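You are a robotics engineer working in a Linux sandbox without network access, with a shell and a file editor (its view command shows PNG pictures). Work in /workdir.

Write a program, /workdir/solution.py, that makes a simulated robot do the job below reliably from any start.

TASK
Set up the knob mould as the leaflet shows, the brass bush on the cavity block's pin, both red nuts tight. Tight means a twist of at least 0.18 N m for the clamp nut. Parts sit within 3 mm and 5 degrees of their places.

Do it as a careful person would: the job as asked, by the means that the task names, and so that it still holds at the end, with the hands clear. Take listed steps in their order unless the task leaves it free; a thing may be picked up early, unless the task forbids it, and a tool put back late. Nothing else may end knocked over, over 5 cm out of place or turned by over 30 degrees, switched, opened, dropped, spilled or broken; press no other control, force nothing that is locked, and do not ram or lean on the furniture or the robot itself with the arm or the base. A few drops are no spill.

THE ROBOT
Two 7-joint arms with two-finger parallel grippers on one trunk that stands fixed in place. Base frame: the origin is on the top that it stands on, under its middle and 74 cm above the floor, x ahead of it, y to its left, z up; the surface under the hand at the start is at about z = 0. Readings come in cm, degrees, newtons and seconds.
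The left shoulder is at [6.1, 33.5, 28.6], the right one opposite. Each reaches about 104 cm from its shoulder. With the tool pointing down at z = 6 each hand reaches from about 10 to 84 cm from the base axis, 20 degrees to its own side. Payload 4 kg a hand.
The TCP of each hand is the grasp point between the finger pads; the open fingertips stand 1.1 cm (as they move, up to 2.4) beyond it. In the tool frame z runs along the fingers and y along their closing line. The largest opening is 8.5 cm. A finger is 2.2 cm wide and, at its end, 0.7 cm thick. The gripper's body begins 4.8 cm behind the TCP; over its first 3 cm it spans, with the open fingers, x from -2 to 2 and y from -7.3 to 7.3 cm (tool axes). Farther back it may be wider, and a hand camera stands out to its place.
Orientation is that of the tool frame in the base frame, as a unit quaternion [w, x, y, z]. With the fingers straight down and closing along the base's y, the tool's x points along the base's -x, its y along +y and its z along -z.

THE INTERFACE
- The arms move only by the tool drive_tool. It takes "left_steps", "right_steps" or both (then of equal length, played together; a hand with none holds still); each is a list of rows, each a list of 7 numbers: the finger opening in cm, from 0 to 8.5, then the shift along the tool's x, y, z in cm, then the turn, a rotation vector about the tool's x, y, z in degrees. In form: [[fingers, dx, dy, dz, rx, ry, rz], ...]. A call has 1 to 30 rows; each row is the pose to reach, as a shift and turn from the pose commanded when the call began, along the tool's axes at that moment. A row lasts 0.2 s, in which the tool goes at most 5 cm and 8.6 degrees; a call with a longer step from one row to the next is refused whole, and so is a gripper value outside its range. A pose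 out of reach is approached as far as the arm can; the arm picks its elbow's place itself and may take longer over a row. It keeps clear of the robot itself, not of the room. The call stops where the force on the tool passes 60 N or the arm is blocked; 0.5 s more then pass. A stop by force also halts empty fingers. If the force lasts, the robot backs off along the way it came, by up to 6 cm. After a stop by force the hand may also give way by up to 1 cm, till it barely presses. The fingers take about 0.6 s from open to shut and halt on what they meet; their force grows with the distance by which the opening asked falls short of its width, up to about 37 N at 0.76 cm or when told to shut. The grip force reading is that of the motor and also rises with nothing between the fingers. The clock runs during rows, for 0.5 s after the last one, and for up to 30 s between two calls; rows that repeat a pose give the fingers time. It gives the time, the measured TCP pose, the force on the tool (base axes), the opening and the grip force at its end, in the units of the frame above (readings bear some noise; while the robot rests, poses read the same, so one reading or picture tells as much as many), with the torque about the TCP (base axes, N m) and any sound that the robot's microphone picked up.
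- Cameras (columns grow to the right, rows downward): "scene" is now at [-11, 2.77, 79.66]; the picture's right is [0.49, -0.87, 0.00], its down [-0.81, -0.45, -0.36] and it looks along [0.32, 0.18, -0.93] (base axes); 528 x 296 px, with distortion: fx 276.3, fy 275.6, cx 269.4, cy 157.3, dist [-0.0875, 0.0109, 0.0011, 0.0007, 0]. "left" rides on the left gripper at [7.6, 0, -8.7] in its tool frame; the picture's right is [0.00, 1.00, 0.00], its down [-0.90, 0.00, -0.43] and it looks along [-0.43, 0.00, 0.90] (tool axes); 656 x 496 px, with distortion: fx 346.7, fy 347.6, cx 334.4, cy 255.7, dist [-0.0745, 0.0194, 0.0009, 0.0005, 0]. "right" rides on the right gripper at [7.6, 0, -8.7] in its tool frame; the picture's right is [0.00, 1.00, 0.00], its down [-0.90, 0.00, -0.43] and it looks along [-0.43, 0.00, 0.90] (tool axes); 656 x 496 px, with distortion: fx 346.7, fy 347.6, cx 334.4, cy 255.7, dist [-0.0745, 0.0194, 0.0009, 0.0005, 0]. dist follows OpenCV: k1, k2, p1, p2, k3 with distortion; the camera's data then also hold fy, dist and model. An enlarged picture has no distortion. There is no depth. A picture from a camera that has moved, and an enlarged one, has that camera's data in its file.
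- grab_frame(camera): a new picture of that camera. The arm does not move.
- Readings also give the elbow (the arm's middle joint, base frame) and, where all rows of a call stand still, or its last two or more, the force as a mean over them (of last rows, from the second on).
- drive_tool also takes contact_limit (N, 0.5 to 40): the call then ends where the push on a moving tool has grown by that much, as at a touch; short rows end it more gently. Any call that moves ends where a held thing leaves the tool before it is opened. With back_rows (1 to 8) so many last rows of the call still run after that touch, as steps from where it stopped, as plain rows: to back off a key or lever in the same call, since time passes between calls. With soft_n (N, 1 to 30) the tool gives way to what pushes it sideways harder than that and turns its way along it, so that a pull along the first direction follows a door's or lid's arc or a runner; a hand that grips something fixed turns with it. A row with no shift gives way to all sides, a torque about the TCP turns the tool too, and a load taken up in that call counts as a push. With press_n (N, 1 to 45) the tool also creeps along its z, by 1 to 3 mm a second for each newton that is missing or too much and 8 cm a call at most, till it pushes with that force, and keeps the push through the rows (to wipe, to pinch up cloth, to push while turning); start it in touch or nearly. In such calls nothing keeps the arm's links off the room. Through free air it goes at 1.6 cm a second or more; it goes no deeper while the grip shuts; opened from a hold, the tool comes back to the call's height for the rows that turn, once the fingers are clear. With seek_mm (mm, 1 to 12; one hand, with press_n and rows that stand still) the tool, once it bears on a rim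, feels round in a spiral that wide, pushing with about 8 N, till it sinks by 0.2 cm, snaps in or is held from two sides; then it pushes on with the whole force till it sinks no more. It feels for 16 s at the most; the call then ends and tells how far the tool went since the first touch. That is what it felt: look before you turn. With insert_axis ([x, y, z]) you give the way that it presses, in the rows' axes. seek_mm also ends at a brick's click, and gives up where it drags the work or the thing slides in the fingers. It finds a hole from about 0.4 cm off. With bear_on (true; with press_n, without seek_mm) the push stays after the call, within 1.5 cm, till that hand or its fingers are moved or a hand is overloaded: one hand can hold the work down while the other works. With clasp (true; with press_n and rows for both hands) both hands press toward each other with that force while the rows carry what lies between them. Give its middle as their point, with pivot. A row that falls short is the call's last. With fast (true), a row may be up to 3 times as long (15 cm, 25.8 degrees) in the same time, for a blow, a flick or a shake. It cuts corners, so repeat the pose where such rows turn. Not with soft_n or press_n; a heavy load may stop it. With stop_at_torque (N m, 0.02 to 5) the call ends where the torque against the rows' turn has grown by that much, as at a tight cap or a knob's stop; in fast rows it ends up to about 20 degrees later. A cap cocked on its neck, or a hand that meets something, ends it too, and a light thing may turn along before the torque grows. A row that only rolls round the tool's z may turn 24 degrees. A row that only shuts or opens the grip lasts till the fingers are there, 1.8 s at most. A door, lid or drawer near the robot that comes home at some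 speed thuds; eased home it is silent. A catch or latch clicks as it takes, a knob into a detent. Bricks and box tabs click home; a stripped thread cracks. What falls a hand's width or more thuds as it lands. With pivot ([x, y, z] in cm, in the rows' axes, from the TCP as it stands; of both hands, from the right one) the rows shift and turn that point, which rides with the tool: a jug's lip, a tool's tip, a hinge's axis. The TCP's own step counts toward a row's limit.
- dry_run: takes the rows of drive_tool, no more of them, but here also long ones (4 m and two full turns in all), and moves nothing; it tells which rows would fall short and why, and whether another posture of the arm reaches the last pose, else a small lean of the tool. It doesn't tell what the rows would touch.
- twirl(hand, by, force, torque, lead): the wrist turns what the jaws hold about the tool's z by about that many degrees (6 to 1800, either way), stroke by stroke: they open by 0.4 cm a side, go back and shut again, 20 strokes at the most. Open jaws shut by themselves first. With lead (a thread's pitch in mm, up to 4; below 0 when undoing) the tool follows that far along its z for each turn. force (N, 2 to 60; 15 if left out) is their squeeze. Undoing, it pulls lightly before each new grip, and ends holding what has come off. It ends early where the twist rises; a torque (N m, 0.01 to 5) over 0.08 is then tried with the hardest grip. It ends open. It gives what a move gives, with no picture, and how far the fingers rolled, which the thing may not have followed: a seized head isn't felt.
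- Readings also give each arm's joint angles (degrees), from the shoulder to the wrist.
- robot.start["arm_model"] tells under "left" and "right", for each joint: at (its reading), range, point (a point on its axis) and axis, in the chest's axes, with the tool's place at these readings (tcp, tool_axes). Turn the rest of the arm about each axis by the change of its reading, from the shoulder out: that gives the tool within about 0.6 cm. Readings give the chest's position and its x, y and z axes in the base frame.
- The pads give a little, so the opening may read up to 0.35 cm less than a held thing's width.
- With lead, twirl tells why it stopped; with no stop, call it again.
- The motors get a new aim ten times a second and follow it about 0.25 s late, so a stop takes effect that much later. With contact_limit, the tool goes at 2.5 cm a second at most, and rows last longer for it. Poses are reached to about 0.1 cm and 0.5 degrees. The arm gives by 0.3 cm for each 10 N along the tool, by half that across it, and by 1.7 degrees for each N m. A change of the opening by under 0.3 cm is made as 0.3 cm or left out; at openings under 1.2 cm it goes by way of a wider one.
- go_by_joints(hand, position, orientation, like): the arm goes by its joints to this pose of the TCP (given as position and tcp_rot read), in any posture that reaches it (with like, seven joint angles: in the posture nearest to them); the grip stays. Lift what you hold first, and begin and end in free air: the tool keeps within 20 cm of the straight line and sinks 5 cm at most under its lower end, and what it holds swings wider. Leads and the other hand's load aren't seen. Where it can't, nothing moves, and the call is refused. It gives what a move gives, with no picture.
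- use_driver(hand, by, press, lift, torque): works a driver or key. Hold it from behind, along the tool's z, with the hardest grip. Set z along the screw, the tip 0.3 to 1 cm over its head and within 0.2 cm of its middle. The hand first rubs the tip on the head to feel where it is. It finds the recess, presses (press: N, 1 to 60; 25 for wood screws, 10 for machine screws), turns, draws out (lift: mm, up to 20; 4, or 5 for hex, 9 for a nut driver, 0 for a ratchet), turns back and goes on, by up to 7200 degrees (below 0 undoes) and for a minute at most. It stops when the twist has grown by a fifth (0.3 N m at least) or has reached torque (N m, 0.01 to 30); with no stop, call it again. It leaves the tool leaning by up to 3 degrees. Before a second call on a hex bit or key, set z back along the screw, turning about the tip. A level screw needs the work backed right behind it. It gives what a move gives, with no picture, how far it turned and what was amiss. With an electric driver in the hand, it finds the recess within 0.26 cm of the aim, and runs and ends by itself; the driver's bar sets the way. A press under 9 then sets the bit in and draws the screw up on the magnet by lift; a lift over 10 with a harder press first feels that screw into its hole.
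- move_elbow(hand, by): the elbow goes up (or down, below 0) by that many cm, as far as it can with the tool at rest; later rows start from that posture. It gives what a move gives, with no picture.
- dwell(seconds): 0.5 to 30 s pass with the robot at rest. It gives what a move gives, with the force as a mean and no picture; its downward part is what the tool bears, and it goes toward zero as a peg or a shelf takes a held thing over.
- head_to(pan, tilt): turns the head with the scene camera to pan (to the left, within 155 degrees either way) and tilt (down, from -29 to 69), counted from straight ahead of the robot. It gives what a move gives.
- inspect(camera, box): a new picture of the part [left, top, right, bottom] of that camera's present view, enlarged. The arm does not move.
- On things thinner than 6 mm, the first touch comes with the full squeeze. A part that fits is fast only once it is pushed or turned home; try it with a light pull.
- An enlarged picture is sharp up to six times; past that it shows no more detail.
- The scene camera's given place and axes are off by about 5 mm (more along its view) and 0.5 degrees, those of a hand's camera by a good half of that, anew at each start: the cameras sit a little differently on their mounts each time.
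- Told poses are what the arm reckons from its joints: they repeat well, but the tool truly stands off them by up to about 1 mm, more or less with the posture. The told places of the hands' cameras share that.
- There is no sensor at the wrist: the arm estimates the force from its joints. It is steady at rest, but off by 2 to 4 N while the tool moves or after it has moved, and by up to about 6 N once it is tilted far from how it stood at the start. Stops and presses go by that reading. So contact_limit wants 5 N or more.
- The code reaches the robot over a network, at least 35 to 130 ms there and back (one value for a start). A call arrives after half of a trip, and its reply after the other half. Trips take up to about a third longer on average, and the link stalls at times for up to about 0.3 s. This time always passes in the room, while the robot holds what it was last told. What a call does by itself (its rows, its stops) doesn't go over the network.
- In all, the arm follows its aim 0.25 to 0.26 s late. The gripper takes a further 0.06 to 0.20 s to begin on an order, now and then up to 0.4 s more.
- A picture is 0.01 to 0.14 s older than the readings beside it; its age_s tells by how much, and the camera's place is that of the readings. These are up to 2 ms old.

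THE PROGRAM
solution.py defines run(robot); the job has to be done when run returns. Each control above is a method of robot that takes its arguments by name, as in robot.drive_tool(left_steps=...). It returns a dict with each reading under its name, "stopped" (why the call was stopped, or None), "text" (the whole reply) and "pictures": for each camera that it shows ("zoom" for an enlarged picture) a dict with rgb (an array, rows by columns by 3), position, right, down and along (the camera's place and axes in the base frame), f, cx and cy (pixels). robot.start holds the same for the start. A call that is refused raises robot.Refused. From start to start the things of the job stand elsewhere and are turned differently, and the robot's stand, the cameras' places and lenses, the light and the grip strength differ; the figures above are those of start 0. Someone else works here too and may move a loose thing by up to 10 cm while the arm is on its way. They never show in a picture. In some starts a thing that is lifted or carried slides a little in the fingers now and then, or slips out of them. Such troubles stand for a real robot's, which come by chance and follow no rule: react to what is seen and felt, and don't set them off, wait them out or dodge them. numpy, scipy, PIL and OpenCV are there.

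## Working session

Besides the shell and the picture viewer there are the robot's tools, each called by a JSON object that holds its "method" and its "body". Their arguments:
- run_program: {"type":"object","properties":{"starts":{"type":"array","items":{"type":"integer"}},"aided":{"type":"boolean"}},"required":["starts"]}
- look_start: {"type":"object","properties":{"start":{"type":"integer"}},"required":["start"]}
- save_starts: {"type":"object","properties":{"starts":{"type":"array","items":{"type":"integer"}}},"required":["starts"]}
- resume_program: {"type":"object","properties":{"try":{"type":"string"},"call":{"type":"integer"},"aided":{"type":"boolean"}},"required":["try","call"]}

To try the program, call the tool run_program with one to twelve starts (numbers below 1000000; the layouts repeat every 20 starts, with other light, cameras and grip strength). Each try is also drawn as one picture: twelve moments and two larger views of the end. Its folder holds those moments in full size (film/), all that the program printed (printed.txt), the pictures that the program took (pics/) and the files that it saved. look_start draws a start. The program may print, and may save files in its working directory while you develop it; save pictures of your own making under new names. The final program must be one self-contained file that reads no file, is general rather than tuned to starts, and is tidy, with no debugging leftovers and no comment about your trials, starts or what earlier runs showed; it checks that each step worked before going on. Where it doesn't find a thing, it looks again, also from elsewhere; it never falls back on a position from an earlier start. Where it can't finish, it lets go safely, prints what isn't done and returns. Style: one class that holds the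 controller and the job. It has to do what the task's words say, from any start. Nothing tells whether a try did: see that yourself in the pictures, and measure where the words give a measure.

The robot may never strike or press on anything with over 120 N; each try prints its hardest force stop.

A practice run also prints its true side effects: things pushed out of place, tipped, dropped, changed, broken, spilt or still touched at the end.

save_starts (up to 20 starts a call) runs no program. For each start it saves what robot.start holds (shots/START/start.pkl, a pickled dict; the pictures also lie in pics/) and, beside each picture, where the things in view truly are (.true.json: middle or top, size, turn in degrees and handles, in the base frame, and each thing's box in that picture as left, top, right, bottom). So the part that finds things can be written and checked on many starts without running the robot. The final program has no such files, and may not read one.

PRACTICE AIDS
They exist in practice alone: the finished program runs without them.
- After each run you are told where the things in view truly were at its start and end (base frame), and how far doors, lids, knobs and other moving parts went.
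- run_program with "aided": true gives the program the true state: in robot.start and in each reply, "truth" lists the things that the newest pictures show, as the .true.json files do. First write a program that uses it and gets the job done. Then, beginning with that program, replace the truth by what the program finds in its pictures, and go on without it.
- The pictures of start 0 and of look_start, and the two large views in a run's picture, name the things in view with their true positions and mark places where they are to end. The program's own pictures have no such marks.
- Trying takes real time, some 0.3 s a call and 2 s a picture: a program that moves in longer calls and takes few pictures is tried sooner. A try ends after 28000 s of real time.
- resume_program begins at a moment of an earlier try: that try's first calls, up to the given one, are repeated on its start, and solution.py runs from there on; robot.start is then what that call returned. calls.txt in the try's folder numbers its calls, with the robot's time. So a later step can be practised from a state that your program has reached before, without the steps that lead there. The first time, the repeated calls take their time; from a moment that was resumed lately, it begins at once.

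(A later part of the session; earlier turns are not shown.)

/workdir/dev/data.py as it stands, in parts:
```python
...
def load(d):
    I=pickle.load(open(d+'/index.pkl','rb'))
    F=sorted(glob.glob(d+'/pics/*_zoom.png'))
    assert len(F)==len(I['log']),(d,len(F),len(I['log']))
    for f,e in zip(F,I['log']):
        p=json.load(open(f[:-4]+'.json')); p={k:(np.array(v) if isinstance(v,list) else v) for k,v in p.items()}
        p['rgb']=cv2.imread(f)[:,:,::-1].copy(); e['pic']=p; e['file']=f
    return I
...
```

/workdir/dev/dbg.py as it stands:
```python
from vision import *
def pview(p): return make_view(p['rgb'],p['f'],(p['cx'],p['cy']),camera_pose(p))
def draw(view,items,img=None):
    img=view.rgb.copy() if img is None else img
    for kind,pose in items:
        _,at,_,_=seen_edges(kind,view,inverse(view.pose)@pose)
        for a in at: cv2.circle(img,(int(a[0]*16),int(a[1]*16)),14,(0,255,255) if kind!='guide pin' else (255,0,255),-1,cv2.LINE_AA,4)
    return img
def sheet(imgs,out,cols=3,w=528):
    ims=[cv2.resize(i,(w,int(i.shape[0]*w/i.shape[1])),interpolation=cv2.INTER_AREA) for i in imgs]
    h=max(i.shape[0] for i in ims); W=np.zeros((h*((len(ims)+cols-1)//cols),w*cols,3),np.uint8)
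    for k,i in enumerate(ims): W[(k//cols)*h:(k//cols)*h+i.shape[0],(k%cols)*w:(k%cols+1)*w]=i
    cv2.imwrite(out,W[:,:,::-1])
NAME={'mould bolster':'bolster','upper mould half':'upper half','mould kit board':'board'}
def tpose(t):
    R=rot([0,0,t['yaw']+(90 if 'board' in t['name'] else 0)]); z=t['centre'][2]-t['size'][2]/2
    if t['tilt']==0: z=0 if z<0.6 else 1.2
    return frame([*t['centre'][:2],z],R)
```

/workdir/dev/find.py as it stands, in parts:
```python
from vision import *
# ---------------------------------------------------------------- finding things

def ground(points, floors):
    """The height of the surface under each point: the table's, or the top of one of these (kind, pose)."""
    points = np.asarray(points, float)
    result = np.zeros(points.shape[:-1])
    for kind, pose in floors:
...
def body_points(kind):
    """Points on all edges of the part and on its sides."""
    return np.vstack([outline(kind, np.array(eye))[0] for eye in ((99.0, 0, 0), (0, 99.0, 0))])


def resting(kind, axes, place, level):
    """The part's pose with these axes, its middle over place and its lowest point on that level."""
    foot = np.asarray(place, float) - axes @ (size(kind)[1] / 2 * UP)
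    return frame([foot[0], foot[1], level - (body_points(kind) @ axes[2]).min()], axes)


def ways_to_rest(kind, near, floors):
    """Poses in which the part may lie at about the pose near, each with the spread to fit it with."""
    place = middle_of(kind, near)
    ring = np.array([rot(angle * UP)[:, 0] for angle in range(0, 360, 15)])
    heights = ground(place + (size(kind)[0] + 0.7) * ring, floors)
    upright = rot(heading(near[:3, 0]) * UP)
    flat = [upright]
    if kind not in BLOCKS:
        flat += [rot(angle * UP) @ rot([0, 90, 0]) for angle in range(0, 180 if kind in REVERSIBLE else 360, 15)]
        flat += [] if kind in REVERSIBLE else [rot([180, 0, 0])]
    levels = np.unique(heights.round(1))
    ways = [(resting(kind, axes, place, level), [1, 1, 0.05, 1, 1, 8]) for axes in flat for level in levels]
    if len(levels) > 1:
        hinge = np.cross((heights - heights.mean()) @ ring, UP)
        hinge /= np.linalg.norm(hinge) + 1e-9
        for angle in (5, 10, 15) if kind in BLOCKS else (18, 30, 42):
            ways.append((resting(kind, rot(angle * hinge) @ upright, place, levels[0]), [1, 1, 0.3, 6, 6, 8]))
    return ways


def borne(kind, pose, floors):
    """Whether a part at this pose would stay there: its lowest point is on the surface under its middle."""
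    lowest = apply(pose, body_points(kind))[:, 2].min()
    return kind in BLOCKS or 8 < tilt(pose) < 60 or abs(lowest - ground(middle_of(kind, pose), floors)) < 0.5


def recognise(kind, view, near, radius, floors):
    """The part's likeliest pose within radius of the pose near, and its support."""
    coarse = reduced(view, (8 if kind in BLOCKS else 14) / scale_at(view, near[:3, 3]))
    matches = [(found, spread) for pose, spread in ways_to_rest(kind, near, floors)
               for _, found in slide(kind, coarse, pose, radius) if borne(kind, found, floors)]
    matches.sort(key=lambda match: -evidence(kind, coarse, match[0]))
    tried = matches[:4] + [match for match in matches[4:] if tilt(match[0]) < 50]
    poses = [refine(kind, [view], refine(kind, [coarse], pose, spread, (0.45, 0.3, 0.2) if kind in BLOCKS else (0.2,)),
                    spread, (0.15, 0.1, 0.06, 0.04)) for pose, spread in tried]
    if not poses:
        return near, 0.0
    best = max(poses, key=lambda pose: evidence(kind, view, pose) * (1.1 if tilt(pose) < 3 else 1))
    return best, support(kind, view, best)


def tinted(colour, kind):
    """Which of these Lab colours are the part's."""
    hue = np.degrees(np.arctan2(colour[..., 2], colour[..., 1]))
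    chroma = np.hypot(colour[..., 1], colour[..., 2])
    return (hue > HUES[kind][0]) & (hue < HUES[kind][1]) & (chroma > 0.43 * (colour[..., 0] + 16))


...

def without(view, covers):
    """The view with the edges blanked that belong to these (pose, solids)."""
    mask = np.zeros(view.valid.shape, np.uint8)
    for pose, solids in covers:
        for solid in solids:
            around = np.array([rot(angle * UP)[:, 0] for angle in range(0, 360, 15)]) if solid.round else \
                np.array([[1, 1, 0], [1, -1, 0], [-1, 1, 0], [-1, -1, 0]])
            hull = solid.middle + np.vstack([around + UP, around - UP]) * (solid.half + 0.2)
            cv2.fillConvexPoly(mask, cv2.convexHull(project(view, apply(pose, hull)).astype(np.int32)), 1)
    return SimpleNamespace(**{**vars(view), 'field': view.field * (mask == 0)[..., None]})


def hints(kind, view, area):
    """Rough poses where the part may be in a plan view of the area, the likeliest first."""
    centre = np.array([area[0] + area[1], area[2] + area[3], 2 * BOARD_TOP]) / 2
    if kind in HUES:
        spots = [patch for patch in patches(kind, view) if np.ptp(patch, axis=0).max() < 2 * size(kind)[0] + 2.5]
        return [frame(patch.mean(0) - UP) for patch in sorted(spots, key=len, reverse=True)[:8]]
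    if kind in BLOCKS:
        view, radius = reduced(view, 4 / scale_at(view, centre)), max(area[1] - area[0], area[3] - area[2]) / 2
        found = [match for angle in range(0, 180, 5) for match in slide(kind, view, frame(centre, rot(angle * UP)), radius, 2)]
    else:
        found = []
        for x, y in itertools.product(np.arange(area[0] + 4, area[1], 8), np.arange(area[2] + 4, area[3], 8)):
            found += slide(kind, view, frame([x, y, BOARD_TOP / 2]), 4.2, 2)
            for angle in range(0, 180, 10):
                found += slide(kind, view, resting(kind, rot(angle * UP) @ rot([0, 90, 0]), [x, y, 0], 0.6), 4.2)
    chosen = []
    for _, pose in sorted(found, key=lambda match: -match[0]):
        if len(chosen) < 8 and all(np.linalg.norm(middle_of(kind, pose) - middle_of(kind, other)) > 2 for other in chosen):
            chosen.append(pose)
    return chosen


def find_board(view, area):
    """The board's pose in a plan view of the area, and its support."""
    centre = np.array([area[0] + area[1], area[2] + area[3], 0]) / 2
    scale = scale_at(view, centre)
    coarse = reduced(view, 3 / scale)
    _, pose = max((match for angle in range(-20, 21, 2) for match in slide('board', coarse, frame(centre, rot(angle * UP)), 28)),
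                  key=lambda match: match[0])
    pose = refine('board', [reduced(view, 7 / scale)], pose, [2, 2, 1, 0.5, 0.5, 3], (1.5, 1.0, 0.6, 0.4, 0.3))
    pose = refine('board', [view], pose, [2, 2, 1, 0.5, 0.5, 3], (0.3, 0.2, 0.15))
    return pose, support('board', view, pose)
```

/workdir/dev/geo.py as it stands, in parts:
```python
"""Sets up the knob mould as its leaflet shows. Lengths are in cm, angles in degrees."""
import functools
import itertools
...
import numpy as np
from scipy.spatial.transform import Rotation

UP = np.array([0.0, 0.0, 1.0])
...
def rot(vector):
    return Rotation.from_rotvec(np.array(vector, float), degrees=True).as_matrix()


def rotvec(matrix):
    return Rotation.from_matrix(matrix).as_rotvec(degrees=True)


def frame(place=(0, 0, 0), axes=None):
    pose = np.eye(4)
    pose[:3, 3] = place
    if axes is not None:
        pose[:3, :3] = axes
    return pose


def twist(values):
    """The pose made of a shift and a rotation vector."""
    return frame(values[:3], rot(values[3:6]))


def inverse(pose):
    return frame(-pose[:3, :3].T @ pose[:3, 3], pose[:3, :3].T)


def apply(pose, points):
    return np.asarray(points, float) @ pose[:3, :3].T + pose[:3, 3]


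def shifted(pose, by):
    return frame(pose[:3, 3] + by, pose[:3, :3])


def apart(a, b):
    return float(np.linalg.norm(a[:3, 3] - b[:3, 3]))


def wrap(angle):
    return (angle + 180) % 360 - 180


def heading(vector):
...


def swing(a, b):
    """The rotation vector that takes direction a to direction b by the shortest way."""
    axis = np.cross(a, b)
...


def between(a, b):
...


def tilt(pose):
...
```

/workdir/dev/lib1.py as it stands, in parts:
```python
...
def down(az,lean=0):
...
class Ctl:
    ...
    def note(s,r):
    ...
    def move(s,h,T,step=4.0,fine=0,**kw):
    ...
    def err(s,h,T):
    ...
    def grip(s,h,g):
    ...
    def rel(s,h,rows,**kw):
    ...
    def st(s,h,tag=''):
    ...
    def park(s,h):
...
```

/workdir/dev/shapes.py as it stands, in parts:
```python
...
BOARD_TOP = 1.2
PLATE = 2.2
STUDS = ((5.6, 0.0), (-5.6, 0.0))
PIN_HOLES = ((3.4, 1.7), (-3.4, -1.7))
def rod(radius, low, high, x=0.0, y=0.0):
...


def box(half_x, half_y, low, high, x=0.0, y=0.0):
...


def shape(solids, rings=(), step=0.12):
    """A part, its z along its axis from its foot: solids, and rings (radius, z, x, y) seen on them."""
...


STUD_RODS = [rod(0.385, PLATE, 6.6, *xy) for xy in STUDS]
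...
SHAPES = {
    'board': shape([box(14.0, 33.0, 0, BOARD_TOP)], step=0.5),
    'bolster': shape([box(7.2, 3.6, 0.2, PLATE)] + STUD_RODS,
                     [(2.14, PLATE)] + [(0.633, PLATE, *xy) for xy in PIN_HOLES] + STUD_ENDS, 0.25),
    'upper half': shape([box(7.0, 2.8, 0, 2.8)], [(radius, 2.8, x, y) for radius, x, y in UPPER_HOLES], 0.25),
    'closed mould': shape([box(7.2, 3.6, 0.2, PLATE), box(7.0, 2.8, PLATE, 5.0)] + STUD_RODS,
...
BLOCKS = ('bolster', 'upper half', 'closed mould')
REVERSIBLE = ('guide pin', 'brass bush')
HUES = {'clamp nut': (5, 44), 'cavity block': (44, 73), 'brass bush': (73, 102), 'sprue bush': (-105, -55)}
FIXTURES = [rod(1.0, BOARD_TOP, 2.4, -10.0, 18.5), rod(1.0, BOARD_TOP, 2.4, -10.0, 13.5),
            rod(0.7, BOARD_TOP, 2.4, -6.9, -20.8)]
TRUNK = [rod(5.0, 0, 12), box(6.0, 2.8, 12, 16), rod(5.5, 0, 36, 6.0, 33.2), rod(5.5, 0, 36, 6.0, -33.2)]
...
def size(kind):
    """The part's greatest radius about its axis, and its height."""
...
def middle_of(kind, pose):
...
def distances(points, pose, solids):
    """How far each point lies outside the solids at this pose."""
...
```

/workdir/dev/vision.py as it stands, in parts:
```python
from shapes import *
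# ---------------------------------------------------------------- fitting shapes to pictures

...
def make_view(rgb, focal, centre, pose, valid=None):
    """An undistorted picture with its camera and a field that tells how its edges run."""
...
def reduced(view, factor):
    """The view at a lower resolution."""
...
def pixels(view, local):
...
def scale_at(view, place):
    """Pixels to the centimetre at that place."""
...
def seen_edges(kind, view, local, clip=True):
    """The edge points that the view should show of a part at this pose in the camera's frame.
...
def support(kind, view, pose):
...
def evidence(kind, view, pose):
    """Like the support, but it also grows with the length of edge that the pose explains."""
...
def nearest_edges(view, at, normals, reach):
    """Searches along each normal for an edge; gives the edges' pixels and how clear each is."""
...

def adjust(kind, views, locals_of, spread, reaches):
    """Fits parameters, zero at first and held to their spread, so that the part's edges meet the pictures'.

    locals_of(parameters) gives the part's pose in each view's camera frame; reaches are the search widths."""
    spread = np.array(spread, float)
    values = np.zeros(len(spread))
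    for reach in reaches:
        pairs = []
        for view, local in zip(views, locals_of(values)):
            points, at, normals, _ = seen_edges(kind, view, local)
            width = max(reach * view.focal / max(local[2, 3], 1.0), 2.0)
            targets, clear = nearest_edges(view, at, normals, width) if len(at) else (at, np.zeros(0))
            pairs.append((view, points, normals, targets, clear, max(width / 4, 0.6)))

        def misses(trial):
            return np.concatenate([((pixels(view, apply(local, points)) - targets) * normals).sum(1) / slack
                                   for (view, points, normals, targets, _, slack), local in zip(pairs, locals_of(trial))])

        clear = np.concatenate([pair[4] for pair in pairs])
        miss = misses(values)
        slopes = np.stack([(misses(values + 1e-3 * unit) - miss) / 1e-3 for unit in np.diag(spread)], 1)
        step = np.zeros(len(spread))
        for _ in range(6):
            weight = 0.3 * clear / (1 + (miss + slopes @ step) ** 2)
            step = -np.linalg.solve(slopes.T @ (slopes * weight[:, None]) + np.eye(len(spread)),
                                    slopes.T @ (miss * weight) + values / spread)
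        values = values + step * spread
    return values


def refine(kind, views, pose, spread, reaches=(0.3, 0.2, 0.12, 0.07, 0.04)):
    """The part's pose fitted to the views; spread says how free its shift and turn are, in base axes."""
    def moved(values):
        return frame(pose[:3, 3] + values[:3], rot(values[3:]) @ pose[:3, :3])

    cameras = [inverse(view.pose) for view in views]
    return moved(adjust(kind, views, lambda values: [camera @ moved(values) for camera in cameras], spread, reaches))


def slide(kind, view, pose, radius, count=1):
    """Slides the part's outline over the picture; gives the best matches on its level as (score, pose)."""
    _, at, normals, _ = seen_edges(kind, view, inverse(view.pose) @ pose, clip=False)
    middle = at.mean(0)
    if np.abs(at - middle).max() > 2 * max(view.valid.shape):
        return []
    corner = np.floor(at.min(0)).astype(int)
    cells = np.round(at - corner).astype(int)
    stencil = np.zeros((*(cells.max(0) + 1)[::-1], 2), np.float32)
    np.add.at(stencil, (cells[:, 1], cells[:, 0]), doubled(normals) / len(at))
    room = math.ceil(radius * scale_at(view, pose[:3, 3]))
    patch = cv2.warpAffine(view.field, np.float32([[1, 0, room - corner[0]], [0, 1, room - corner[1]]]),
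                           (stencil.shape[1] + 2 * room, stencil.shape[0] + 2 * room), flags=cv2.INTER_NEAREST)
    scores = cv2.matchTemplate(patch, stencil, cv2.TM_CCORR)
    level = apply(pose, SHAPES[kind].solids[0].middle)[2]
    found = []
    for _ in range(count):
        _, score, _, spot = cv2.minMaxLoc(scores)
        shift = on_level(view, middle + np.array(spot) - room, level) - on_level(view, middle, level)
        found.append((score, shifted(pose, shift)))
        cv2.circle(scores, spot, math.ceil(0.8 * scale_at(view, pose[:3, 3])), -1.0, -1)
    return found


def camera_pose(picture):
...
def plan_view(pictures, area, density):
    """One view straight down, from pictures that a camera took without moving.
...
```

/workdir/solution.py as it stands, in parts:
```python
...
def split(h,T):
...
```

View /workdir/m0.png

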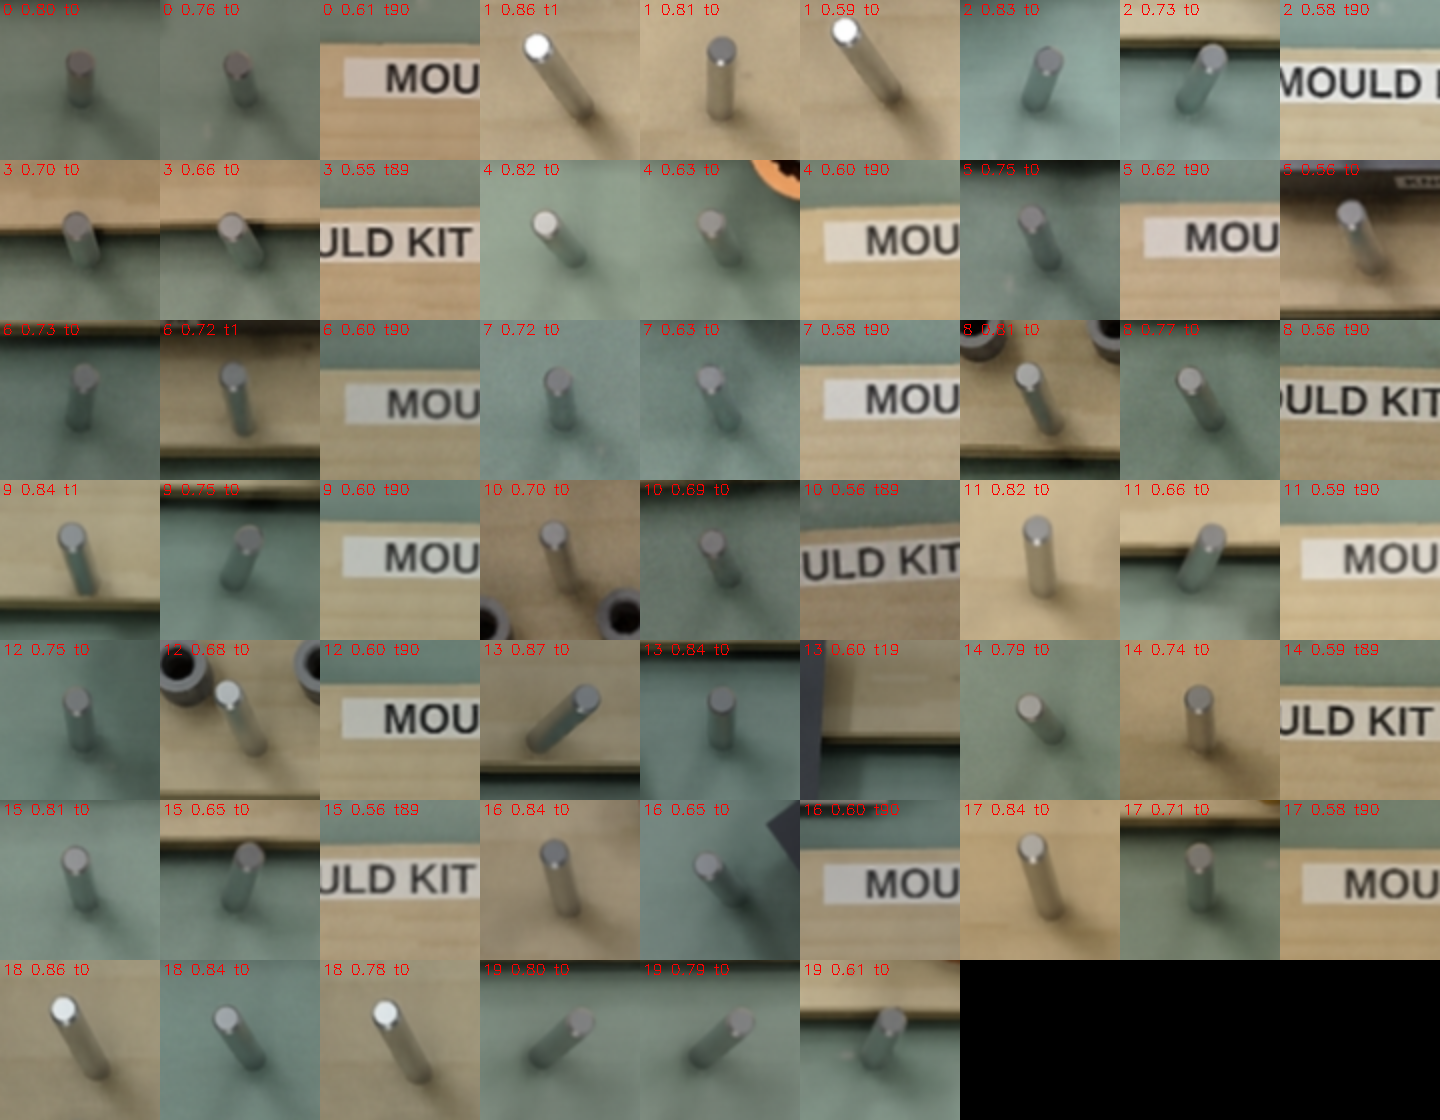

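```bash
cd /workdir/dev; python3 - <<'E'
s=open('find.py').read()
a=s.index('def borne'); b=s.index('def tinted')
s=s[:a]+'''def borne(kind, pose, floors):
    """Whether a part could rest at this pose: it neither floats nor is sunk in the surface under it."""
    middle, points = middle_of(kind, pose), apply(pose, body_points(kind))
    under = ground(middle + 0.6 * (points - middle), floors)
    return kind in BLOCKS or 8 < tilt(pose) < 60 or abs(points[:, 2].min() - under.max()) < 0.5


def recognise(kind, view, near, radius, floors):
    """The part's likeliest pose within radius of the pose near, and its support."""
    coarse = reduced(view, (8 if kind in BLOCKS else 14) / scale_at(view, near[:3, 3]))
    matches = [(found, spread) for pose, spread in ways_to_rest(kind, near, floors)
               for _, found in slide(kind, coarse, pose, radius) if borne(kind, found, floors)]
    matches.sort(key=lambda match: -evidence(kind, coarse, match[0]))
    tried = matches[:4] + [match for match in matches[4:] if tilt(match[0]) < 50]
    poses = [refine(kind, [view], refine(kind, [coarse], pose, spread, (0.45, 0.3, 0.2) if kind in BLOCKS else (0.2,)),
                    spread, (0.15, 0.1, 0.06, 0.04)) for pose, spread in tried]
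    poses = [pose for pose in poses if borne(kind, pose, floors)]
    if not poses:
        return near, 0.0
    best = max(poses, key=lambda pose: evidence(kind, view, pose) * (1.1 if tilt(pose) < 3 else 1))
    return best, support(kind, view, best)


'''+s[b:]
a=s.index('def find_board')
s=s[:a]+'''def find_board(view, area):
    """The board's pose in a plan view of the area; the view's camera is corrected so that it lies on the table."""
    centre = np.array([area[0] + area[1], area[2] + area[3], 0]) / 2
    scale = scale_at(view, centre)
    coarse = reduced(view, 3 / scale)
    matches = [match for angle in range(-20, 21, 2) for match in slide('board', coarse, frame(centre, rot(angle * UP)), 28)]
    board = max(matches, key=lambda match: match[0])[1]
    for picture, reaches in ((reduced(view, 7 / scale), (1.5, 1.0, 0.6, 0.4, 0.3)), (view, (0.3, 0.2, 0.15))):
        values = adjust('board', [picture], lambda v: [inverse(view.pose @ twist(v[:6])) @ board @ twist(v[6:])],
                        [0.5, 0.5, 0.8, 0.5, 0.5, 0.5, 9, 9, 0.001, 0.001, 0.001, 9], reaches)
        view.pose, board = view.pose @ twist(values[:6]), board @ twist(values[6:])
    return board


def find_parts(view, area, wanted, floors, covers, allowed):
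    """The wanted parts {kind: count} in a plan view, away from what covers hide, at places that are allowed."""
    found, covers = [], list(covers)
    for kind, count in wanted.items():
        free = without(view, covers)
        rough = [pose for pose in hints(kind, free, area) if allowed(kind, pose)][:3 if kind in BLOCKS else 8]
        for pose, score in sorted((recognise(kind, free, pose, 1.2, floors) for pose in rough), key=lambda fit: -fit[1]):
            same = [part for part in found if part.kind == kind]
            if score > LEAST_SUPPORT[kind] and len(same) < count and allowed(kind, pose) and all(
                    np.linalg.norm((middle_of(kind, pose) - middle_of(kind, part.pose))[:2]) > 1.5 for part in same):
                found.append(SimpleNamespace(kind=kind, pose=pose, score=score))
                covers.append((pose, SHAPES[kind].solids))
    return found
'''
s=s.replace('''# ---------------------------------------------------------------- finding things
''','''# ---------------------------------------------------------------- finding things

LEAST_SUPPORT = {'bolster': 0.5, 'closed mould': 0.5, 'upper half': 0.6, 'cavity block': 0.55, 'sprue bush': 0.55,
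                 'clamp nut': 0.42, 'brass bush': 0.5, 'guide pin': 0.42}

''')
open('find.py','w').write(s)
s=open('shapes.py').read()
s=s.replace("TRUNK =","LABEL = box(1.0, 5.8, BOARD_TOP, BOARD_TOP, 12.6, -26.5)\nTRUNK =")
open('shapes.py','w').write(s)
E
cat > t3.py <<'E'
from dbg import *; from data import *; from find import *
import time,sys
AREA=(0,56,-52,52)
C=pickle.load(open('cal0.pkl','rb'))
KIT={'bolster':1,'upper half':1,'cavity block':1,'sprue bush':1,'clamp nut':2,'brass bush':1,'guide pin':3}
for i,d in enumerate(DIRS):
    if len(sys.argv)>1 and str(i) not in sys.argv[1:]: continue
    I=load(d); t0=time.time()
    v=plan_view([e['pic'] for e in I['log'] if e['tag']=='tile'],AREA,14)
    B=find_board(v,AREA)
    floors=[('board',B)]; covers=[(B,FIXTURES+[LABEL]),(np.eye(4),TRUNK),(B,[box(20,60,0,.1,36.5)])]
    v.screens=[(np.eye(4),TRUNK)]
    F=find_parts(v,AREA,KIT,floors,covers,lambda k,p:apply(inverse(B),p[:3,3])[0]<16.5)
    sh=(middle_of('bolster',C[i,'left'][1])-middle_of('bolster',F[0].pose))*[1,1,0]
    t=[t for t in I['truth'] if 'board' in t['name']][0]
    o='%s B%s '%(sh[:2].round(1),(B[:2,3]+sh[:2]-t['centre'][:2]).round(1))
    for f in F:
        k,P=f.kind,f.pose
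        tr=[t for t in I['truth'] if NAME.get(t['name'],t['name'])==k]
        m=middle_of(k,P)+sh; t=min(tr,key=lambda t:np.linalg.norm(t['centre']-m)); e=np.linalg.norm((t['centre']-m)[:2])
        o+=' %s %.2f/%.1f'%(k[:2],f.score,e)+('' if abs(tilt(P)-t['tilt'])<4 else '!t%d/%d'%(tilt(P),t['tilt']))
    print(i,o,'%.0fs'%(time.time()-t0))
E
python3 t3.py
```

```text
0 [0.1 0.4] B[ 0.  -0.1]  bo 0.87/0.0 up 0.92/0.1 ca 0.78/0.2!t4/21 sp 0.93/0.2 cl 0.95/0.1 cl 0.93/0.2 br 0.76/0.0 gu 0.80/0.1 gu 0.76/0.1 gu 0.52/44.8 8s
1 [0.3 0.4] B[ 0.1 -0.1]  bo 0.81/0.1 up 0.83/0.3 ca 0.82/0.2 sp 0.93/0.2 cl 0.94/0.2 cl 0.94/0.2 br 0.94/0.1 gu 0.86/0.3 gu 0.81/0.1 7s
2 [-0.1  0.5] B[-0.  -0.1]  bo 0.88/0.0 up 0.84/0.1 ca 0.85/0.1 sp 0.92/0.2 cl 0.94/0.1 cl 0.94/0.2 br 0.87/0.1 gu 0.83/0.1 gu 0.73/0.1 8s
3 [ 0.4 -0.3] B[ 0.1 -0.1]  bo 0.84/0.1 up 0.87/0.0 ca 0.83/0.4 sp 0.93/0.4 cl 0.95/0.3 cl 0.94/0.1 br 0.95/0.3 gu 0.70/0.2 gu 0.66/0.2 gu 0.45/56.0!t89/0 8s
4 [-0.5  0.2] B[0.  0.1]  bo 0.88/0.1 up 0.92/0.1 ca 0.83/0.2 sp 0.92/0.2 cl 0.96/0.1 cl 0.95/0.2 br 0.89/0.1 gu 0.82/0.1 gu 0.63/0.0 gu 0.49/61.4 7s
5 [-0.2  0.1] B[0.1 0. ]  bo 0.86/0.0 up 0.84/0.3 ca 0.84/0.1 sp 0.89/0.2 cl 0.95/0.2 cl 0.84/0.2 br 0.94/0.1 gu 0.75/0.1 gu 0.56/0.1 gu 0.49/56.4 8s
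6 [-0.2 -0.3] B[ 0.1 -0.2]  bo 0.86/0.1 up 0.90/0.2 ca 0.86/0.1 sp 0.89/0.2 cl 0.94/0.2 cl 0.93/0.2 br 0.92/0.2 gu 0.73/0.1 gu 0.72/0.2 gu 0.49/40.0 8s
7 [-0.2 -0.3] B[-0.  0.]  bo 0.82/0.0 up 0.89/0.0 ca 0.82/0.1 sp 0.91/0.0 cl 0.94/0.1 cl 0.94/0.1 br 0.94/0.0 gu 0.72/0.0 gu 0.63/0.1 gu 0.45/53.1 8s
8 [0.2 0.2] B[ 0.1 -0.1]  bo 0.81/0.1 up 0.75/0.1 ca 0.81/0.2 sp 0.95/0.1 cl 0.93/0.2 cl 0.91/0.2 br 0.85/0.1 gu 0.81/0.1 gu 0.77/0.1 gu 0.53/63.2!t90/0 8s
9 [-0.1 -0.3] B[ 0.1 -0. ]  bo 0.82/0.1 up 0.93/0.1 ca 0.85/0.2 sp 0.91/0.2 cl 0.96/0.1 cl 0.95/0.2 br 0.87/0.1 gu 0.84/0.1 gu 0.76/0.1 gu 0.54/45.8!t90/0 7s
10 [-0.1 -0.6] B[-0.   0.1]  bo 0.71/0.1 up 0.87/0.1 ca 0.76/0.1 sp 0.91/0.1 cl 0.94/0.0 cl 0.94/0.1 br 0.89/0.1 gu 0.70/0.1 gu 0.69/0.1 gu 0.49/60.2 8s
11 [ 0.2 -0. ] B[-0.   0.2]  bo 0.81/0.0 up 0.91/0.2 ca 0.82/0.1 sp 0.89/0.2 cl 0.96/0.2 cl 0.95/0.2 br 0.96/0.1 gu 0.82/0.1 gu 0.66/0.1 gu 0.52/34.7!t89/0 7s
12 [-0.1  0. ] B[-0.3  0. ]  bo 0.77/0.1 up 0.93/0.2 ca 0.85/0.2 sp 0.89/0.3 cl 0.95/0.3 cl 0.95/0.2 br 0.95/0.3 gu 0.75/0.3 gu 0.68/0.3 gu 0.47/54.9!t89/0 7s
13 [0.2 0.2] B[-0.  -0.1]  bo 0.83/0.1 up 0.87/0.3 ca 0.86/0.1 sp 0.90/0.2 cl 0.95/0.2 cl 0.94/0.1 br 0.89/0.0 gu 0.88/0.1 gu 0.84/0.0 gu 0.60/8.3!t19/0 7s
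14 [0.  0.3] B[ 0.  -0.2]  bo 0.74/0.0 up 0.85/0.3 ca 0.77/0.2 sp 0.90/0.3 cl 0.95/0.3 cl 0.94/0.3 br 0.95/0.1 gu 0.79/0.1 gu 0.74/0.1 gu 0.52/12.4!t16/0 7s
15 [0. 0.] B[0.1 0. ]  bo 0.85/0.0 up 0.92/0.2 ca 0.84/0.1 sp 0.90/0.1 cl 0.95/0.1 cl 0.95/0.1 br 0.95/0.1 gu 0.81/0.1 gu 0.65/0.1 7s
16 [ 0.2 -0.2] B[0.1 0.1]  bo 0.78/0.0 up 0.91/0.2 ca 0.85/0.3 sp 0.92/0.3 cl 0.96/0.2 cl 0.95/0.2 br 0.96/0.2 gu 0.84/0.1 gu 0.64/0.0 gu 0.52/51.8!t90/0 7s
17 [ 0.5 -0.2] B[0.  0.1]  bo 0.84/0.0 up 0.91/0.2 ca 0.81/0.1 sp 0.94/0.0 cl 0.95/0.1 cl 0.95/0.1 br 0.89/0.1 gu 0.85/0.1 gu 0.71/0.1 gu 0.50/50.7!t90/0 8s
18 [-1.2  0.4] B[-0.3 -0.2]  bo 0.72/0.1 up 0.89/0.2 ca 0.83/0.2 sp 0.93/0.4 cl 0.94/0.3 cl 0.94/0.3 br 0.90/0.3 gu 0.86/0.3 gu 0.84/0.3 gu 0.50/67.2 7s
19 [-0.2 -0.3] B[0.  0.1]  bo 0.87/0.0 up 0.92/0.1 ca 0.84/0.1 sp 0.93/0.1 cl 0.96/0.0 cl 0.96/0.1 br 0.96/0.0 gu 0.80/0.0 gu 0.61/0.0 gu 0.45/7.3!t90/0 7s
```

```bash
cd /workdir; cp dev/lib1.py solution.py; cat >> solution.py <<'E'
def tip(w): return 2.43-5.715*(1-math.sqrt(1-((w/2-0.6)/5.715)**2))
def run(robot):
    c=Ctl(robot); h='right'; c.park('left')
    c.move(h,frame([32,-10,16],down(0))); A=c.pose(h); C=A.copy()
    for k,w in enumerate([[0,0,1],[0,0,1],[0,0,0],[0,0,0],[.1,0,0],[0,.1,0],[0,0,.3],[0,0,.3],[0,0,-2],[3,0,0],[-3,0,0],[0,0,-.6],[0,0,0],[0,4,0],[0,-4,0],[0,0,2],[0,0,-2]]):
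        c.rel(h,[[*w,0,0,0]]); C=C@frame(w); print(w,c.err(h,C))
    for k in range(4):
        w=[0,0,1 if k%2==0 else -1]
        c.rel(h,[[*w,0,0,0]],contact_limit=10); C=C@frame(w); print('cl',w,c.err(h,C))
    for k in range(4):
        w=[0,0,1 if k%2==0 else -1]
        c.rel(h,[[*w,0,0,0]]*5); C=C@frame(w); print('rep',w,c.err(h,C))
    # bolster of layout 12
    B=frame([18.2,-3.8,0.65],rot([0,-6,0])@rot([0,0,18])); B[:3,3]+=[.35,0,0]
    G=B@frame([0,0,0.8+tip(7.2)],down(0)); c.g[h]=8.5
    H=G.copy(); H[2,3]=14; c.move(h,H); c.move(h,G@frame([0,0,-4])); c.move(h,G,contact_limit=10); c.st(h,'down')
    c.grip(h,0); c.st(h,'grip'); c.move(h,H); c.note(robot.dwell(seconds=1)); c.st(h,'lift')
    T=frame([31,0,14],down(70)); c.move(h,T); T[2,3]=5; c.move(h,T); T[2,3]=3; c.move(h,T,contact_limit=25); c.st(h,'set'); c.grip(h,8.5); T[2,3]=16; c.move(h,T); c.park(h)
E
```

```text
(no output)
```

{"method": "run_program", "body": {"starts": [12]}}

```text
start 12: the program crashed; ended at 48 s after 39 calls; force stops 0; side effects: none; picture: runs/014_start12/film.png
truly, at the start (base frame, cm): mould bolster middle [18.2, -3.8, 4.1], turned -162.0 degrees; cavity block middle [24.8, -17.0, 2.7], turned 69.0 degrees; brass bush middle [19.8, -13.5, 0.8], turned 169.0 degrees; upper mould half middle [35.8, 27.8, 2.6], turned 103.0 degrees; sprue bush middle [39.5, -17.6, 2.2], turned 101.0 degrees; clamp nut middle [40.5, -8.1, 1.9], turned 78.0 degrees; clamp nut middle [44.4, 12.0, 1.9], turned 116.0 degrees; leaflet middle [62.1, 1.6, 13.3], turned -90.0 degrees; microfibre cloth middle [35.8, -46.3, 2.0], its own corners [[34.7, -44.8, 0.1], [30.3, -53.2, 0.1], [43.1, -47.6, 0.1], [42.3, -35.9, 0.1]], 22% lying open; mould kit board middle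 [35.9, 1.0, 1.2], turned -90.0 degrees; printed vase middle [83.0, -7.6, 45.3], turned -75.0 degrees
truly, at the end (base frame, cm): mould bolster middle [31.1, 0.1, 4.6], turned -110.0 degrees; guide pin middle [16.7, 4.1, 2.0], turned -25.0 degrees; guide pin middle [23.6, 17.1, 3.2], turned 77.0 degrees; cavity block middle [24.8, -17.0, 2.7], turned 69.0 degrees; brass bush middle [19.8, -13.5, 0.8], turned 169.0 degrees; upper mould half middle [35.8, 27.8, 2.6], turned 103.0 degrees; sprue bush middle [39.5, -17.6, 2.2], turned 101.0 degrees; clamp nut middle [40.5, -8.1, 1.9], turned 77.0 degrees; clamp nut middle [44.4, 12.0, 1.9], turned 115.0 degrees; mould kit board middle [35.9, 1.0, 1.2], turned -90.0 degrees; leaflet middle [62.1, 1.6, 13.3], turned -90.0 degrees
 0.    0.  ]
[0, 0, -2] [-0.07  0.04 -0.05 -0.    0.11  0.  ]
cl [0, 0, 1] [0.   0.01 0.01 0.   0.   0.  ]
cl [0, 0, -1] [-0.07  0.07 -0.05 -0.    0.11  0.  ]
cl [0, 0, 1] [-0.02  0.06 -0.04  0.    0.    0.  ]
cl [0, 0, -1] [-0.02  0.06 -0.03 -0.    0.11  0.  ]
rep [0, 0, 1] [-0.02  0.05 -0.03 -0.    0.11  0.  ]
rep [0, 0, -1] [-0.03  0.05 -0.02 -0.    0.11  0.  ]
rep [0, 0, 1] [-0.07  0.06 -0.06 -0.    0.11  0.  ]
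rep [0, 0, -1] [-0.03  0.03 -0.01 -0.    0.11  0.  ]
down t 35.9 [18.33, -3.78, 3.09] F [-0.3, -1.1, 0.8] T [0.07, -0.03, 0.22] w 8.52 0.1 []
grip t 37.5 [18.33, -3.79, 3.09] F [0.1, -1.3, 3.8] T [0.05, 0.2, 0.38] w 7.2 33.2 []
lift t 40.2 [18.24, -3.8, 14.03] F [-0.9, 0.0, -17.3] T [-0.1, -0.01, 0.19] w 7.2 32.5 []
set t 44.9 [31.04, 0.01, 3.56] F [-0.9, -4.1, 0.7] T [0.3, 0.45, 0.36] w 7.2 32.4 []
Traceback (most recent call last):
  File "solution.py", line 117, in run
    T=frame([31,0,14],down(70)); c.move(h,T); T[2,3]=5; c.move(h,T); T[2,3]=3; c.move(h,T,contact_limit=25); c.st(h,'set'); c.grip(h,8.5); T[2,3]=16; c.move(h,T); c.park(h)
                                                                                                                                                      ~~~~~~^^^^^
  File "solution.py", line 62, in move
    if np.linalg.norm(e)>0.5 and not kw: raise RuntimeError('short %s\n%s'%(e,r['text']))
                                         ^^^^^^^^^^^^^^^^^^^^^^^^^^^^^^^^^^^^^^^^^^^^^^^^
RuntimeError: short [-0.03  0.03 -0.61]
t: 47.9
left_position: [34.01, 45.99, 33.05]
left_tcp_rot: [-0.002, 0.708, -0.706, 0.002]
left_ft_force: [-1.1, 0.2, 0.5]
left_torque: [-0.03, -0.34, 0.06]
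left_gripper_width: 8.52
left_grasp_force: 0.0
left_joint angles: [-29.4, 0.1, -4.2, 102.1, -0.1, 77.5, 115.1]
left_elbow: [5.8, 33.49, 70.71]
right_position: [30.97, 0.03, 15.39]
right_tcp_rot: [-0.004, 0.82, 0.572, -0.004]
right_ft_force: [-0.8, -1.1, 0.0]
right_torque: [0.07, -0.03, 0.04]
right_gripper_width: 8.52
right_grasp_force: 0.1
right_joint angles: [23.7, 31.3, -41.6, 104.7, 24.7, 53.7, -6.3]
right_elbow: [26.01, -24.99, 64.8]
right joints allow a turn about the tool's z of: [260.0, -220.0]
chest position: [-0.01, -0.0, 28.58]
chest axes: [[1.0, 0.0, 0.0], [0.0, 1.0, 0.0], [0.0, 0.0, 1.0]]
head pan, tilt: [27.0, 60.6]
```

```bash
cd /workdir; head -20 runs/014_start12/printed.txt
```

```text
[0, 0, 1] [-0.08  0.04  0.03  0.    0.    0.  ]
[0, 0, 1] [-0.02  0.01 -0.07 -0.    0.11  0.  ]
[0, 0, 0] [-0.02  0.01 -0.08 -0.    0.11  0.  ]
[0, 0, 0] [-0.02  0.01 -0.08 -0.    0.11  0.  ]
[0.1, 0, 0] [0.01 0.07 0.03 0.   0.   0.  ]
[0, 0.1, 0] [-0.   -0.03  0.02 -0.    0.11  0.  ]
[0, 0, 0.3] [-0.07  0.03 -0.05 -0.    0.11  0.  ]
[0, 0, 0.3] [-0.02 -0.01  0.05  0.    0.    0.  ]
[0, 0, -2] [-0.08  0.04 -0.07 -0.    0.11  0.  ]
[3, 0, 0] [ 0.    0.08 -0.02  0.   -0.11 -0.  ]
[-3, 0, 0] [ 0.01 -0.01 -0.02 -0.    0.23  0.  ]
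[0, 0, -0.6] [-0.01  0.06 -0.06 -0.    0.11  0.  ]
[0, 0, 0] [-0.02  0.05 -0.04 -0.    0.11  0.  ]
[0, 4, 0] [-0.01  0.   -0.04  0.23  0.11 -0.  ]
[0, -4, 0] [-0.05 -0.01 -0.04 -0.23 -0.    0.  ]
[0, 0, 2] [-0.06 -0.   -0.01  0.    0.    0.  ]
[0, 0, -2] [-0.07  0.04 -0.05 -0.    0.11  0.  ]
cl [0, 0, 1] [0.   0.01 0.01 0.   0.   0.  ]
cl [0, 0, -1] [-0.07  0.07 -0.05 -0.    0.11  0.  ]
cl [0, 0, 1] [-0.02  0.06 -0.04  0.    0.    0.  ]
```

```bash
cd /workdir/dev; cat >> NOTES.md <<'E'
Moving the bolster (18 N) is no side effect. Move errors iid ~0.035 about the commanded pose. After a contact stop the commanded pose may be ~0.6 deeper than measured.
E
python3 - <<'E'
s=open('vision.py').read()
old=s[s.index('def refine'):s.index('def slide')]
new='''def displaced(kind, pose, values):
    """The part's pose after a shift and a turn about its middle."""
    middle = frame(middle_of(kind, pose))
    return middle @ twist(values) @ inverse(middle) @ pose


def refine(kind, view, pose, spread, reaches=(0.3, 0.2, 0.12, 0.07, 0.04)):
    """The part's pose fitted to the view; spread says how free its shift and its turn are."""
    camera = inverse(view.pose)
    return displaced(kind, pose, adjust(kind, view, lambda values: camera @ displaced(kind, pose, values), spread, reaches))


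'''
s=s.replace(old,new)
old=s[s.index('def adjust'):s.index('def displaced')]
new='''def adjust(kind, view, local_of, spread, reaches):
    """Fits parameters, zero at first and held to their spread, so that the part's edges meet the picture's.

    local_of(parameters) gives the part's pose in the camera's frame; reaches are the search widths."""
    spread = np.array(spread, float)
    values = np.zeros(len(spread))
    for reach in reaches:
        local = local_of(values)
        points, at, normals, _ = seen_edges(kind, view, local)
        if len(points) < 8:
            break
        width = max(reach * view.focal / max(local[2, 3], 1.0), 2.0)
        targets, clear = nearest_edges(view, at, normals, width)
        trials = [pixels(view, apply(local_of(values + 1e-3 * unit), points)) for unit in np.diag(spread)]
        miss, *moved = (((spots - targets) * normals).sum(1) / max(width / 4, 0.6) for spots in [at] + trials)
        slopes = (np.array(moved) - miss).T / 1e-3
        step = np.zeros(len(spread))
        for _ in range(6):
            weight = 0.3 * clear / (1 + (miss + slopes @ step) ** 2)
            step = -np.linalg.solve(slopes.T @ (slopes * weight[:, None]) + np.eye(len(spread)),
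                                    slopes.T @ (miss * weight) + values / spread)
        values = values + step * spread
    return values


'''
s=s.replace(old,new)
open('vision.py','w').write(s)
s=open('find.py').read()
s=s.replace("refine(kind, [view], refine(kind, [coarse], pose","refine(kind, view, refine(kind, coarse, pose").replace("adjust('board', [picture], lambda v: [inverse(view.pose @ twist(v[:6])) @ board @ twist(v[6:])],","adjust('board', picture, lambda v: inverse(view.pose @ twist(v[:6])) @ board @ twist(v[6:]),")
s=s.replace('''        for angle in (5, 10, 15) if kind in BLOCKS else (18, 30, 42):''','''        for angle in (5, 10, 15) if kind in BLOCKS else (74, 82) if kind == 'guide pin' else (18, 30, 42):''')
s=s.replace('''        found = []
        for x, y in''','''        vivid = cv2.dilate((vividness(view.colour) > 0.5).astype(np.uint8), np.ones((7, 7)))
        view, found = blanked(view, vivid), []
        for x, y in''')
s=s.replace('''def tinted(colour, kind):
    """Which of these Lab colours are the part's."""
    hue = np.degrees(np.arctan2(colour[..., 2], colour[..., 1]))
    chroma = np.hypot(colour[..., 1], colour[..., 2])
    return (hue > HUES[kind][0]) & (hue < HUES[kind][1]) & (chroma > 0.43 * (colour[..., 0] + 16))
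''','''def vividness(colour):
    return np.hypot(colour[..., 1], colour[..., 2]) / (colour[..., 0] + 16)


def tinted(colour, kind):
    """Which of these Lab colours are the part's."""
    hue = np.degrees(np.arctan2(colour[..., 2], colour[..., 1]))
    return (hue > HUES[kind][0]) & (hue < HUES[kind][1]) & (vividness(colour) > 0.43)
''')
s=s.replace('''def without(view, covers):''','''def blanked(view, mask):
    return SimpleNamespace(**{**vars(view), 'field': view.field * (mask == 0)[..., None]})


def without(view, covers):''')
s=s.replace('''    return SimpleNamespace(**{**vars(view), 'field': view.field * (mask == 0)[..., None]})


def hints''','''    return blanked(view, mask)


def hints''')
s=s.replace("found.append(SimpleNamespace(kind=kind, pose=pose, score=score))","found.append(SimpleNamespace(kind=kind, pose=pose, score=score))")
open('find.py','w').write(s)
E
cat > arm.py <<'E'
from find import *
# ---------------------------------------------------------------- the arms and their grasps

SHOULDERS = {'left': np.array([6.1, 33.5, 28.6]), 'right': np.array([6.1, -33.5, 28.6])}
SIDES = {'left': 1, 'right': -1}
WRIST = 30.95
GRIPS = {  # the width between the fingers, and the height of the fingertips over the part's foot
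    'bolster': (7.2, 0.8), 'closed mould': (7.2, 0.8), 'upper half': (5.6, 1.0), 'guide pin': (1.0, 2.4),
    'cavity block': (4.0, 1.35), 'brass bush': (1.6, 0.98), 'sprue bush': (3.0, 0.98), 'clamp nut': (2.75, 0.5)}


def fingertip(width):
    """How far the fingertips stand beyond the TCP at this opening."""
    return math.sqrt(5.715 ** 2 - (width / 2 - 0.6) ** 2) - 3.285


def finger_solids(width):
    tip, half = fingertip(width), width / 2
    return [solid for side in (-1, 1) for solid in (
        box(1.1, 0.375, tip - 3.75, tip, 0, side * (half + 0.375)),
        box(0.8, 0.4, tip - 3.75, tip - 0.6, 0, side * (half + 1.15)),
        box(2.0, 1.55, tip - 5.7, tip - 3.7, 0, side * (half + 1.55)))]


def skin(solid, spacing):
    """Points all over the solid's surface."""
    if solid.round:
        angle = np.linspace(0, 2 * np.pi, math.ceil(2 * np.pi * solid.half[0] / spacing), endpoint=False)
        levels = np.linspace(-1, 1, math.ceil(2 * solid.half[2] / spacing) + 1)
        points = np.vstack([np.c_[np.cos(angle), np.sin(angle), np.full_like(angle, z)] for z in levels])
    else:
        points = np.array(list(itertools.product(*(np.linspace(-1, 1, math.ceil(2 * half / spacing) + 1)
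                                                   for half in solid.half))))
        points = points[np.abs(points).max(1) > 0.999]
    return solid.middle + points * solid.half


@functools.lru_cache(None)
def hand_points(width):
    """Points on the fingers, the gripper's body, its camera and the wrist, in the tool's frame."""
    return np.vstack([skin(solid, 0.65) for solid in finger_solids(width)]
                     + [skin(box(2.0, 7.3, -7.8, -4.8), 0.9), skin(box(3.65, 2.6, -14, -7.3, 6.65), 1.1),
                        skin(rod(4.7, -14, -7.8), 1.2), skin(rod(5.5, -36, -14), 2.5)])


def pointing_down(azimuth):
    """The axes of a tool that points down, with its camera toward that azimuth."""
    return rot(azimuth * UP) @ np.diag([1.0, -1.0, -1.0])


def posture(hand, pose):
    """The tool's lean and azimuth, the bearing of its wrist from the shoulder, and the wrist's distance."""
    lean = swing(-UP, pose[:3, 2])
    wrist = pose[:3, 3] - WRIST * pose[:3, 2] - SHOULDERS[hand]
    return SimpleNamespace(lean=lean, azimuth=heading(rot(-lean) @ pose[:3, 0]), bearing=heading(wrist),
                           distance=float(np.linalg.norm(wrist)))


def strain(hand, pose):
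    """A cost that grows toward the limits of the arm's reach and of its roll; infinite beyond them."""
    arm = posture(hand, pose)
    stretch, roll = abs(arm.distance - 47.7) / 20.2, abs(wrap(arm.azimuth - arm.bearing)) / 160
    return 2 * stretch ** 4 + roll ** 6 if max(stretch, roll) < 1 else math.inf


def path(hand, stops, roll):
    """Closely spaced poses through these stops; the wrist has that roll at first and never passes its limit."""
    poses = []
    for a, b in zip(stops, stops[1:]):
        start, end = posture(hand, a), posture(hand, b)
        roll += wrap(start.azimuth - start.bearing - roll)
        turn = wrap(end.azimuth - start.azimuth)
        if abs(turn) > 12:
            turn = wrap(end.azimuth - end.bearing) - roll + wrap(end.bearing - start.bearing)
        roll += turn - wrap(end.bearing - start.bearing)
        count = math.ceil(max(apart(a, b) / 4, (abs(turn) + np.linalg.norm(end.lean - start.lean)) / 8, 1e-3))
        for share in np.arange(1, count + 1) / count:
            axes = rot(start.lean + share * (end.lean - start.lean)) @ pointing_down(start.azimuth + share * turn)
            poses.append(frame(a[:3, 3] + share * (b[:3, 3] - a[:3, 3]), axes))
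    return poses


def crowding(poses, points, obstacles):
    """A cost that grows as points, riding on each of these poses, come near the obstacles; infinite at a touch."""
    cloud = np.vstack([apply(pose, points) for pose in poses])
    cost = 0.0
    for pose, solids in obstacles:
        if distances(cloud[::9], pose, solids).min() < 5:
            gap = distances(cloud, pose, solids).min()
            if gap < 0.3:
                return math.inf
            cost += 2 * max(1.6 - gap, 0) ** 2
    return cost


def grasps(kind, pose, floors):
    """Ways to grasp the part at this pose, as (cost, the tool's pose, the part's pose)."""
    width, height = GRIPS[kind]
    if kind in BLOCKS:
        ways = itertools.product([pose], (0, 180), (0, -20, 20), (0, -1.2, 1.2), (0, 0.6))
    else:
        ends = [pose, displaced(kind, pose, [0, 0, 0, *(180 * pose[:3, 0])])] if kind in REVERSIBLE else [pose]
        ends = [frame(end[:3, 3], rot(swing(UP, end[:3, 2])) @ rot((tilt(end) > 5) * heading(end[:3, 2]) * UP)) for end in ends]
        ways = itertools.product(ends, range(0, 360, 15), (0, -20, 20, -35, 35, -45, 45), [0], [0])
    corners = np.array([[x, y, fingertip(width)] for x in (-1.1, 1.1) for y in (-width / 2 - 0.4, width / 2 + 0.4)])
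    for part, spin, lean, along, higher in ways:
        low = max(height, 0.12 + 1.1 * math.sin(math.radians(abs(lean)))) + higher
        tool = part @ frame([along, 0, low], pointing_down(spin) @ rot([0, lean, 0])) @ frame(-fingertip(width) * UP)
        slant, tips = between(tool[:3, 2], -UP), apply(tool, corners)
        lift = max(0.0, (ground(tips, floors) + 0.12 - tips[:, 2]).max())
        if slant < 53 and lift < 0.48:
            cost = abs(lean) / 8 + slant / 30 + 4 * abs(tool[2, 1]) + 3 * lift + abs(along) + 2 * higher
            yield cost, shifted(tool, lift * UP), part
E
cat > job.py <<'E'
from arm import *
# ---------------------------------------------------------------- the job

AREA = (0, 56, -52, 52)
STEPS = [SimpleNamespace(kind=kind, seat=frame([*place, seat]), depth=mouth - seat) for kind, place, seat, mouth in (
    ('guide pin', PIN_HOLES[0], 1.0, PLATE), ('guide pin', PIN_HOLES[1], 1.0, PLATE),
    ('cavity block', (0, 0), 1.0, PLATE), ('brass bush', (0, 0), 2.2, 4.05), ('upper half', (0, 0), PLATE, 6.8),
    ('sprue bush', (0, 0), 4.2, 5.0), ('clamp nut', STUDS[0], 5.0, 6.8), ('clamp nut', STUDS[1], 5.0, 6.8))]
NUT_TORQUE = 0.3
NUT_LEAD = 1.25
SAFE_HEIGHT = 9.3
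TRIES = 9


class MouldSetter:
    """Drives the robot through the leaflet's steps. A step that goes wrong raises RuntimeError and is tried anew."""

    def __init__(self, robot):
        self.robot = robot
        self.reading = dict(robot.start)
        self.lenses = dict(robot.start['pictures'])
        self.mounts = {hand: inverse(self.pose(hand)) @ camera_pose(self.lenses[hand]) for hand in SIDES}
        self.corrections = {hand: np.eye(4) for hand in SIDES}
        self.calibrated = set()
        self.scene_shift = None
        self.opening = {hand: 8.5 for hand in SIDES}
        self.hand = 'right'
        self.load = None
        self.board = None
        self.mould = None
        self.parts = []
        self.placed = []
        self.misses = []
        self.last_seen = np.array([25.0, 0.0, 0.0])

    # ------------------------------------------------------------ moving

    def pose(self, hand=None):
        hand = hand or self.hand
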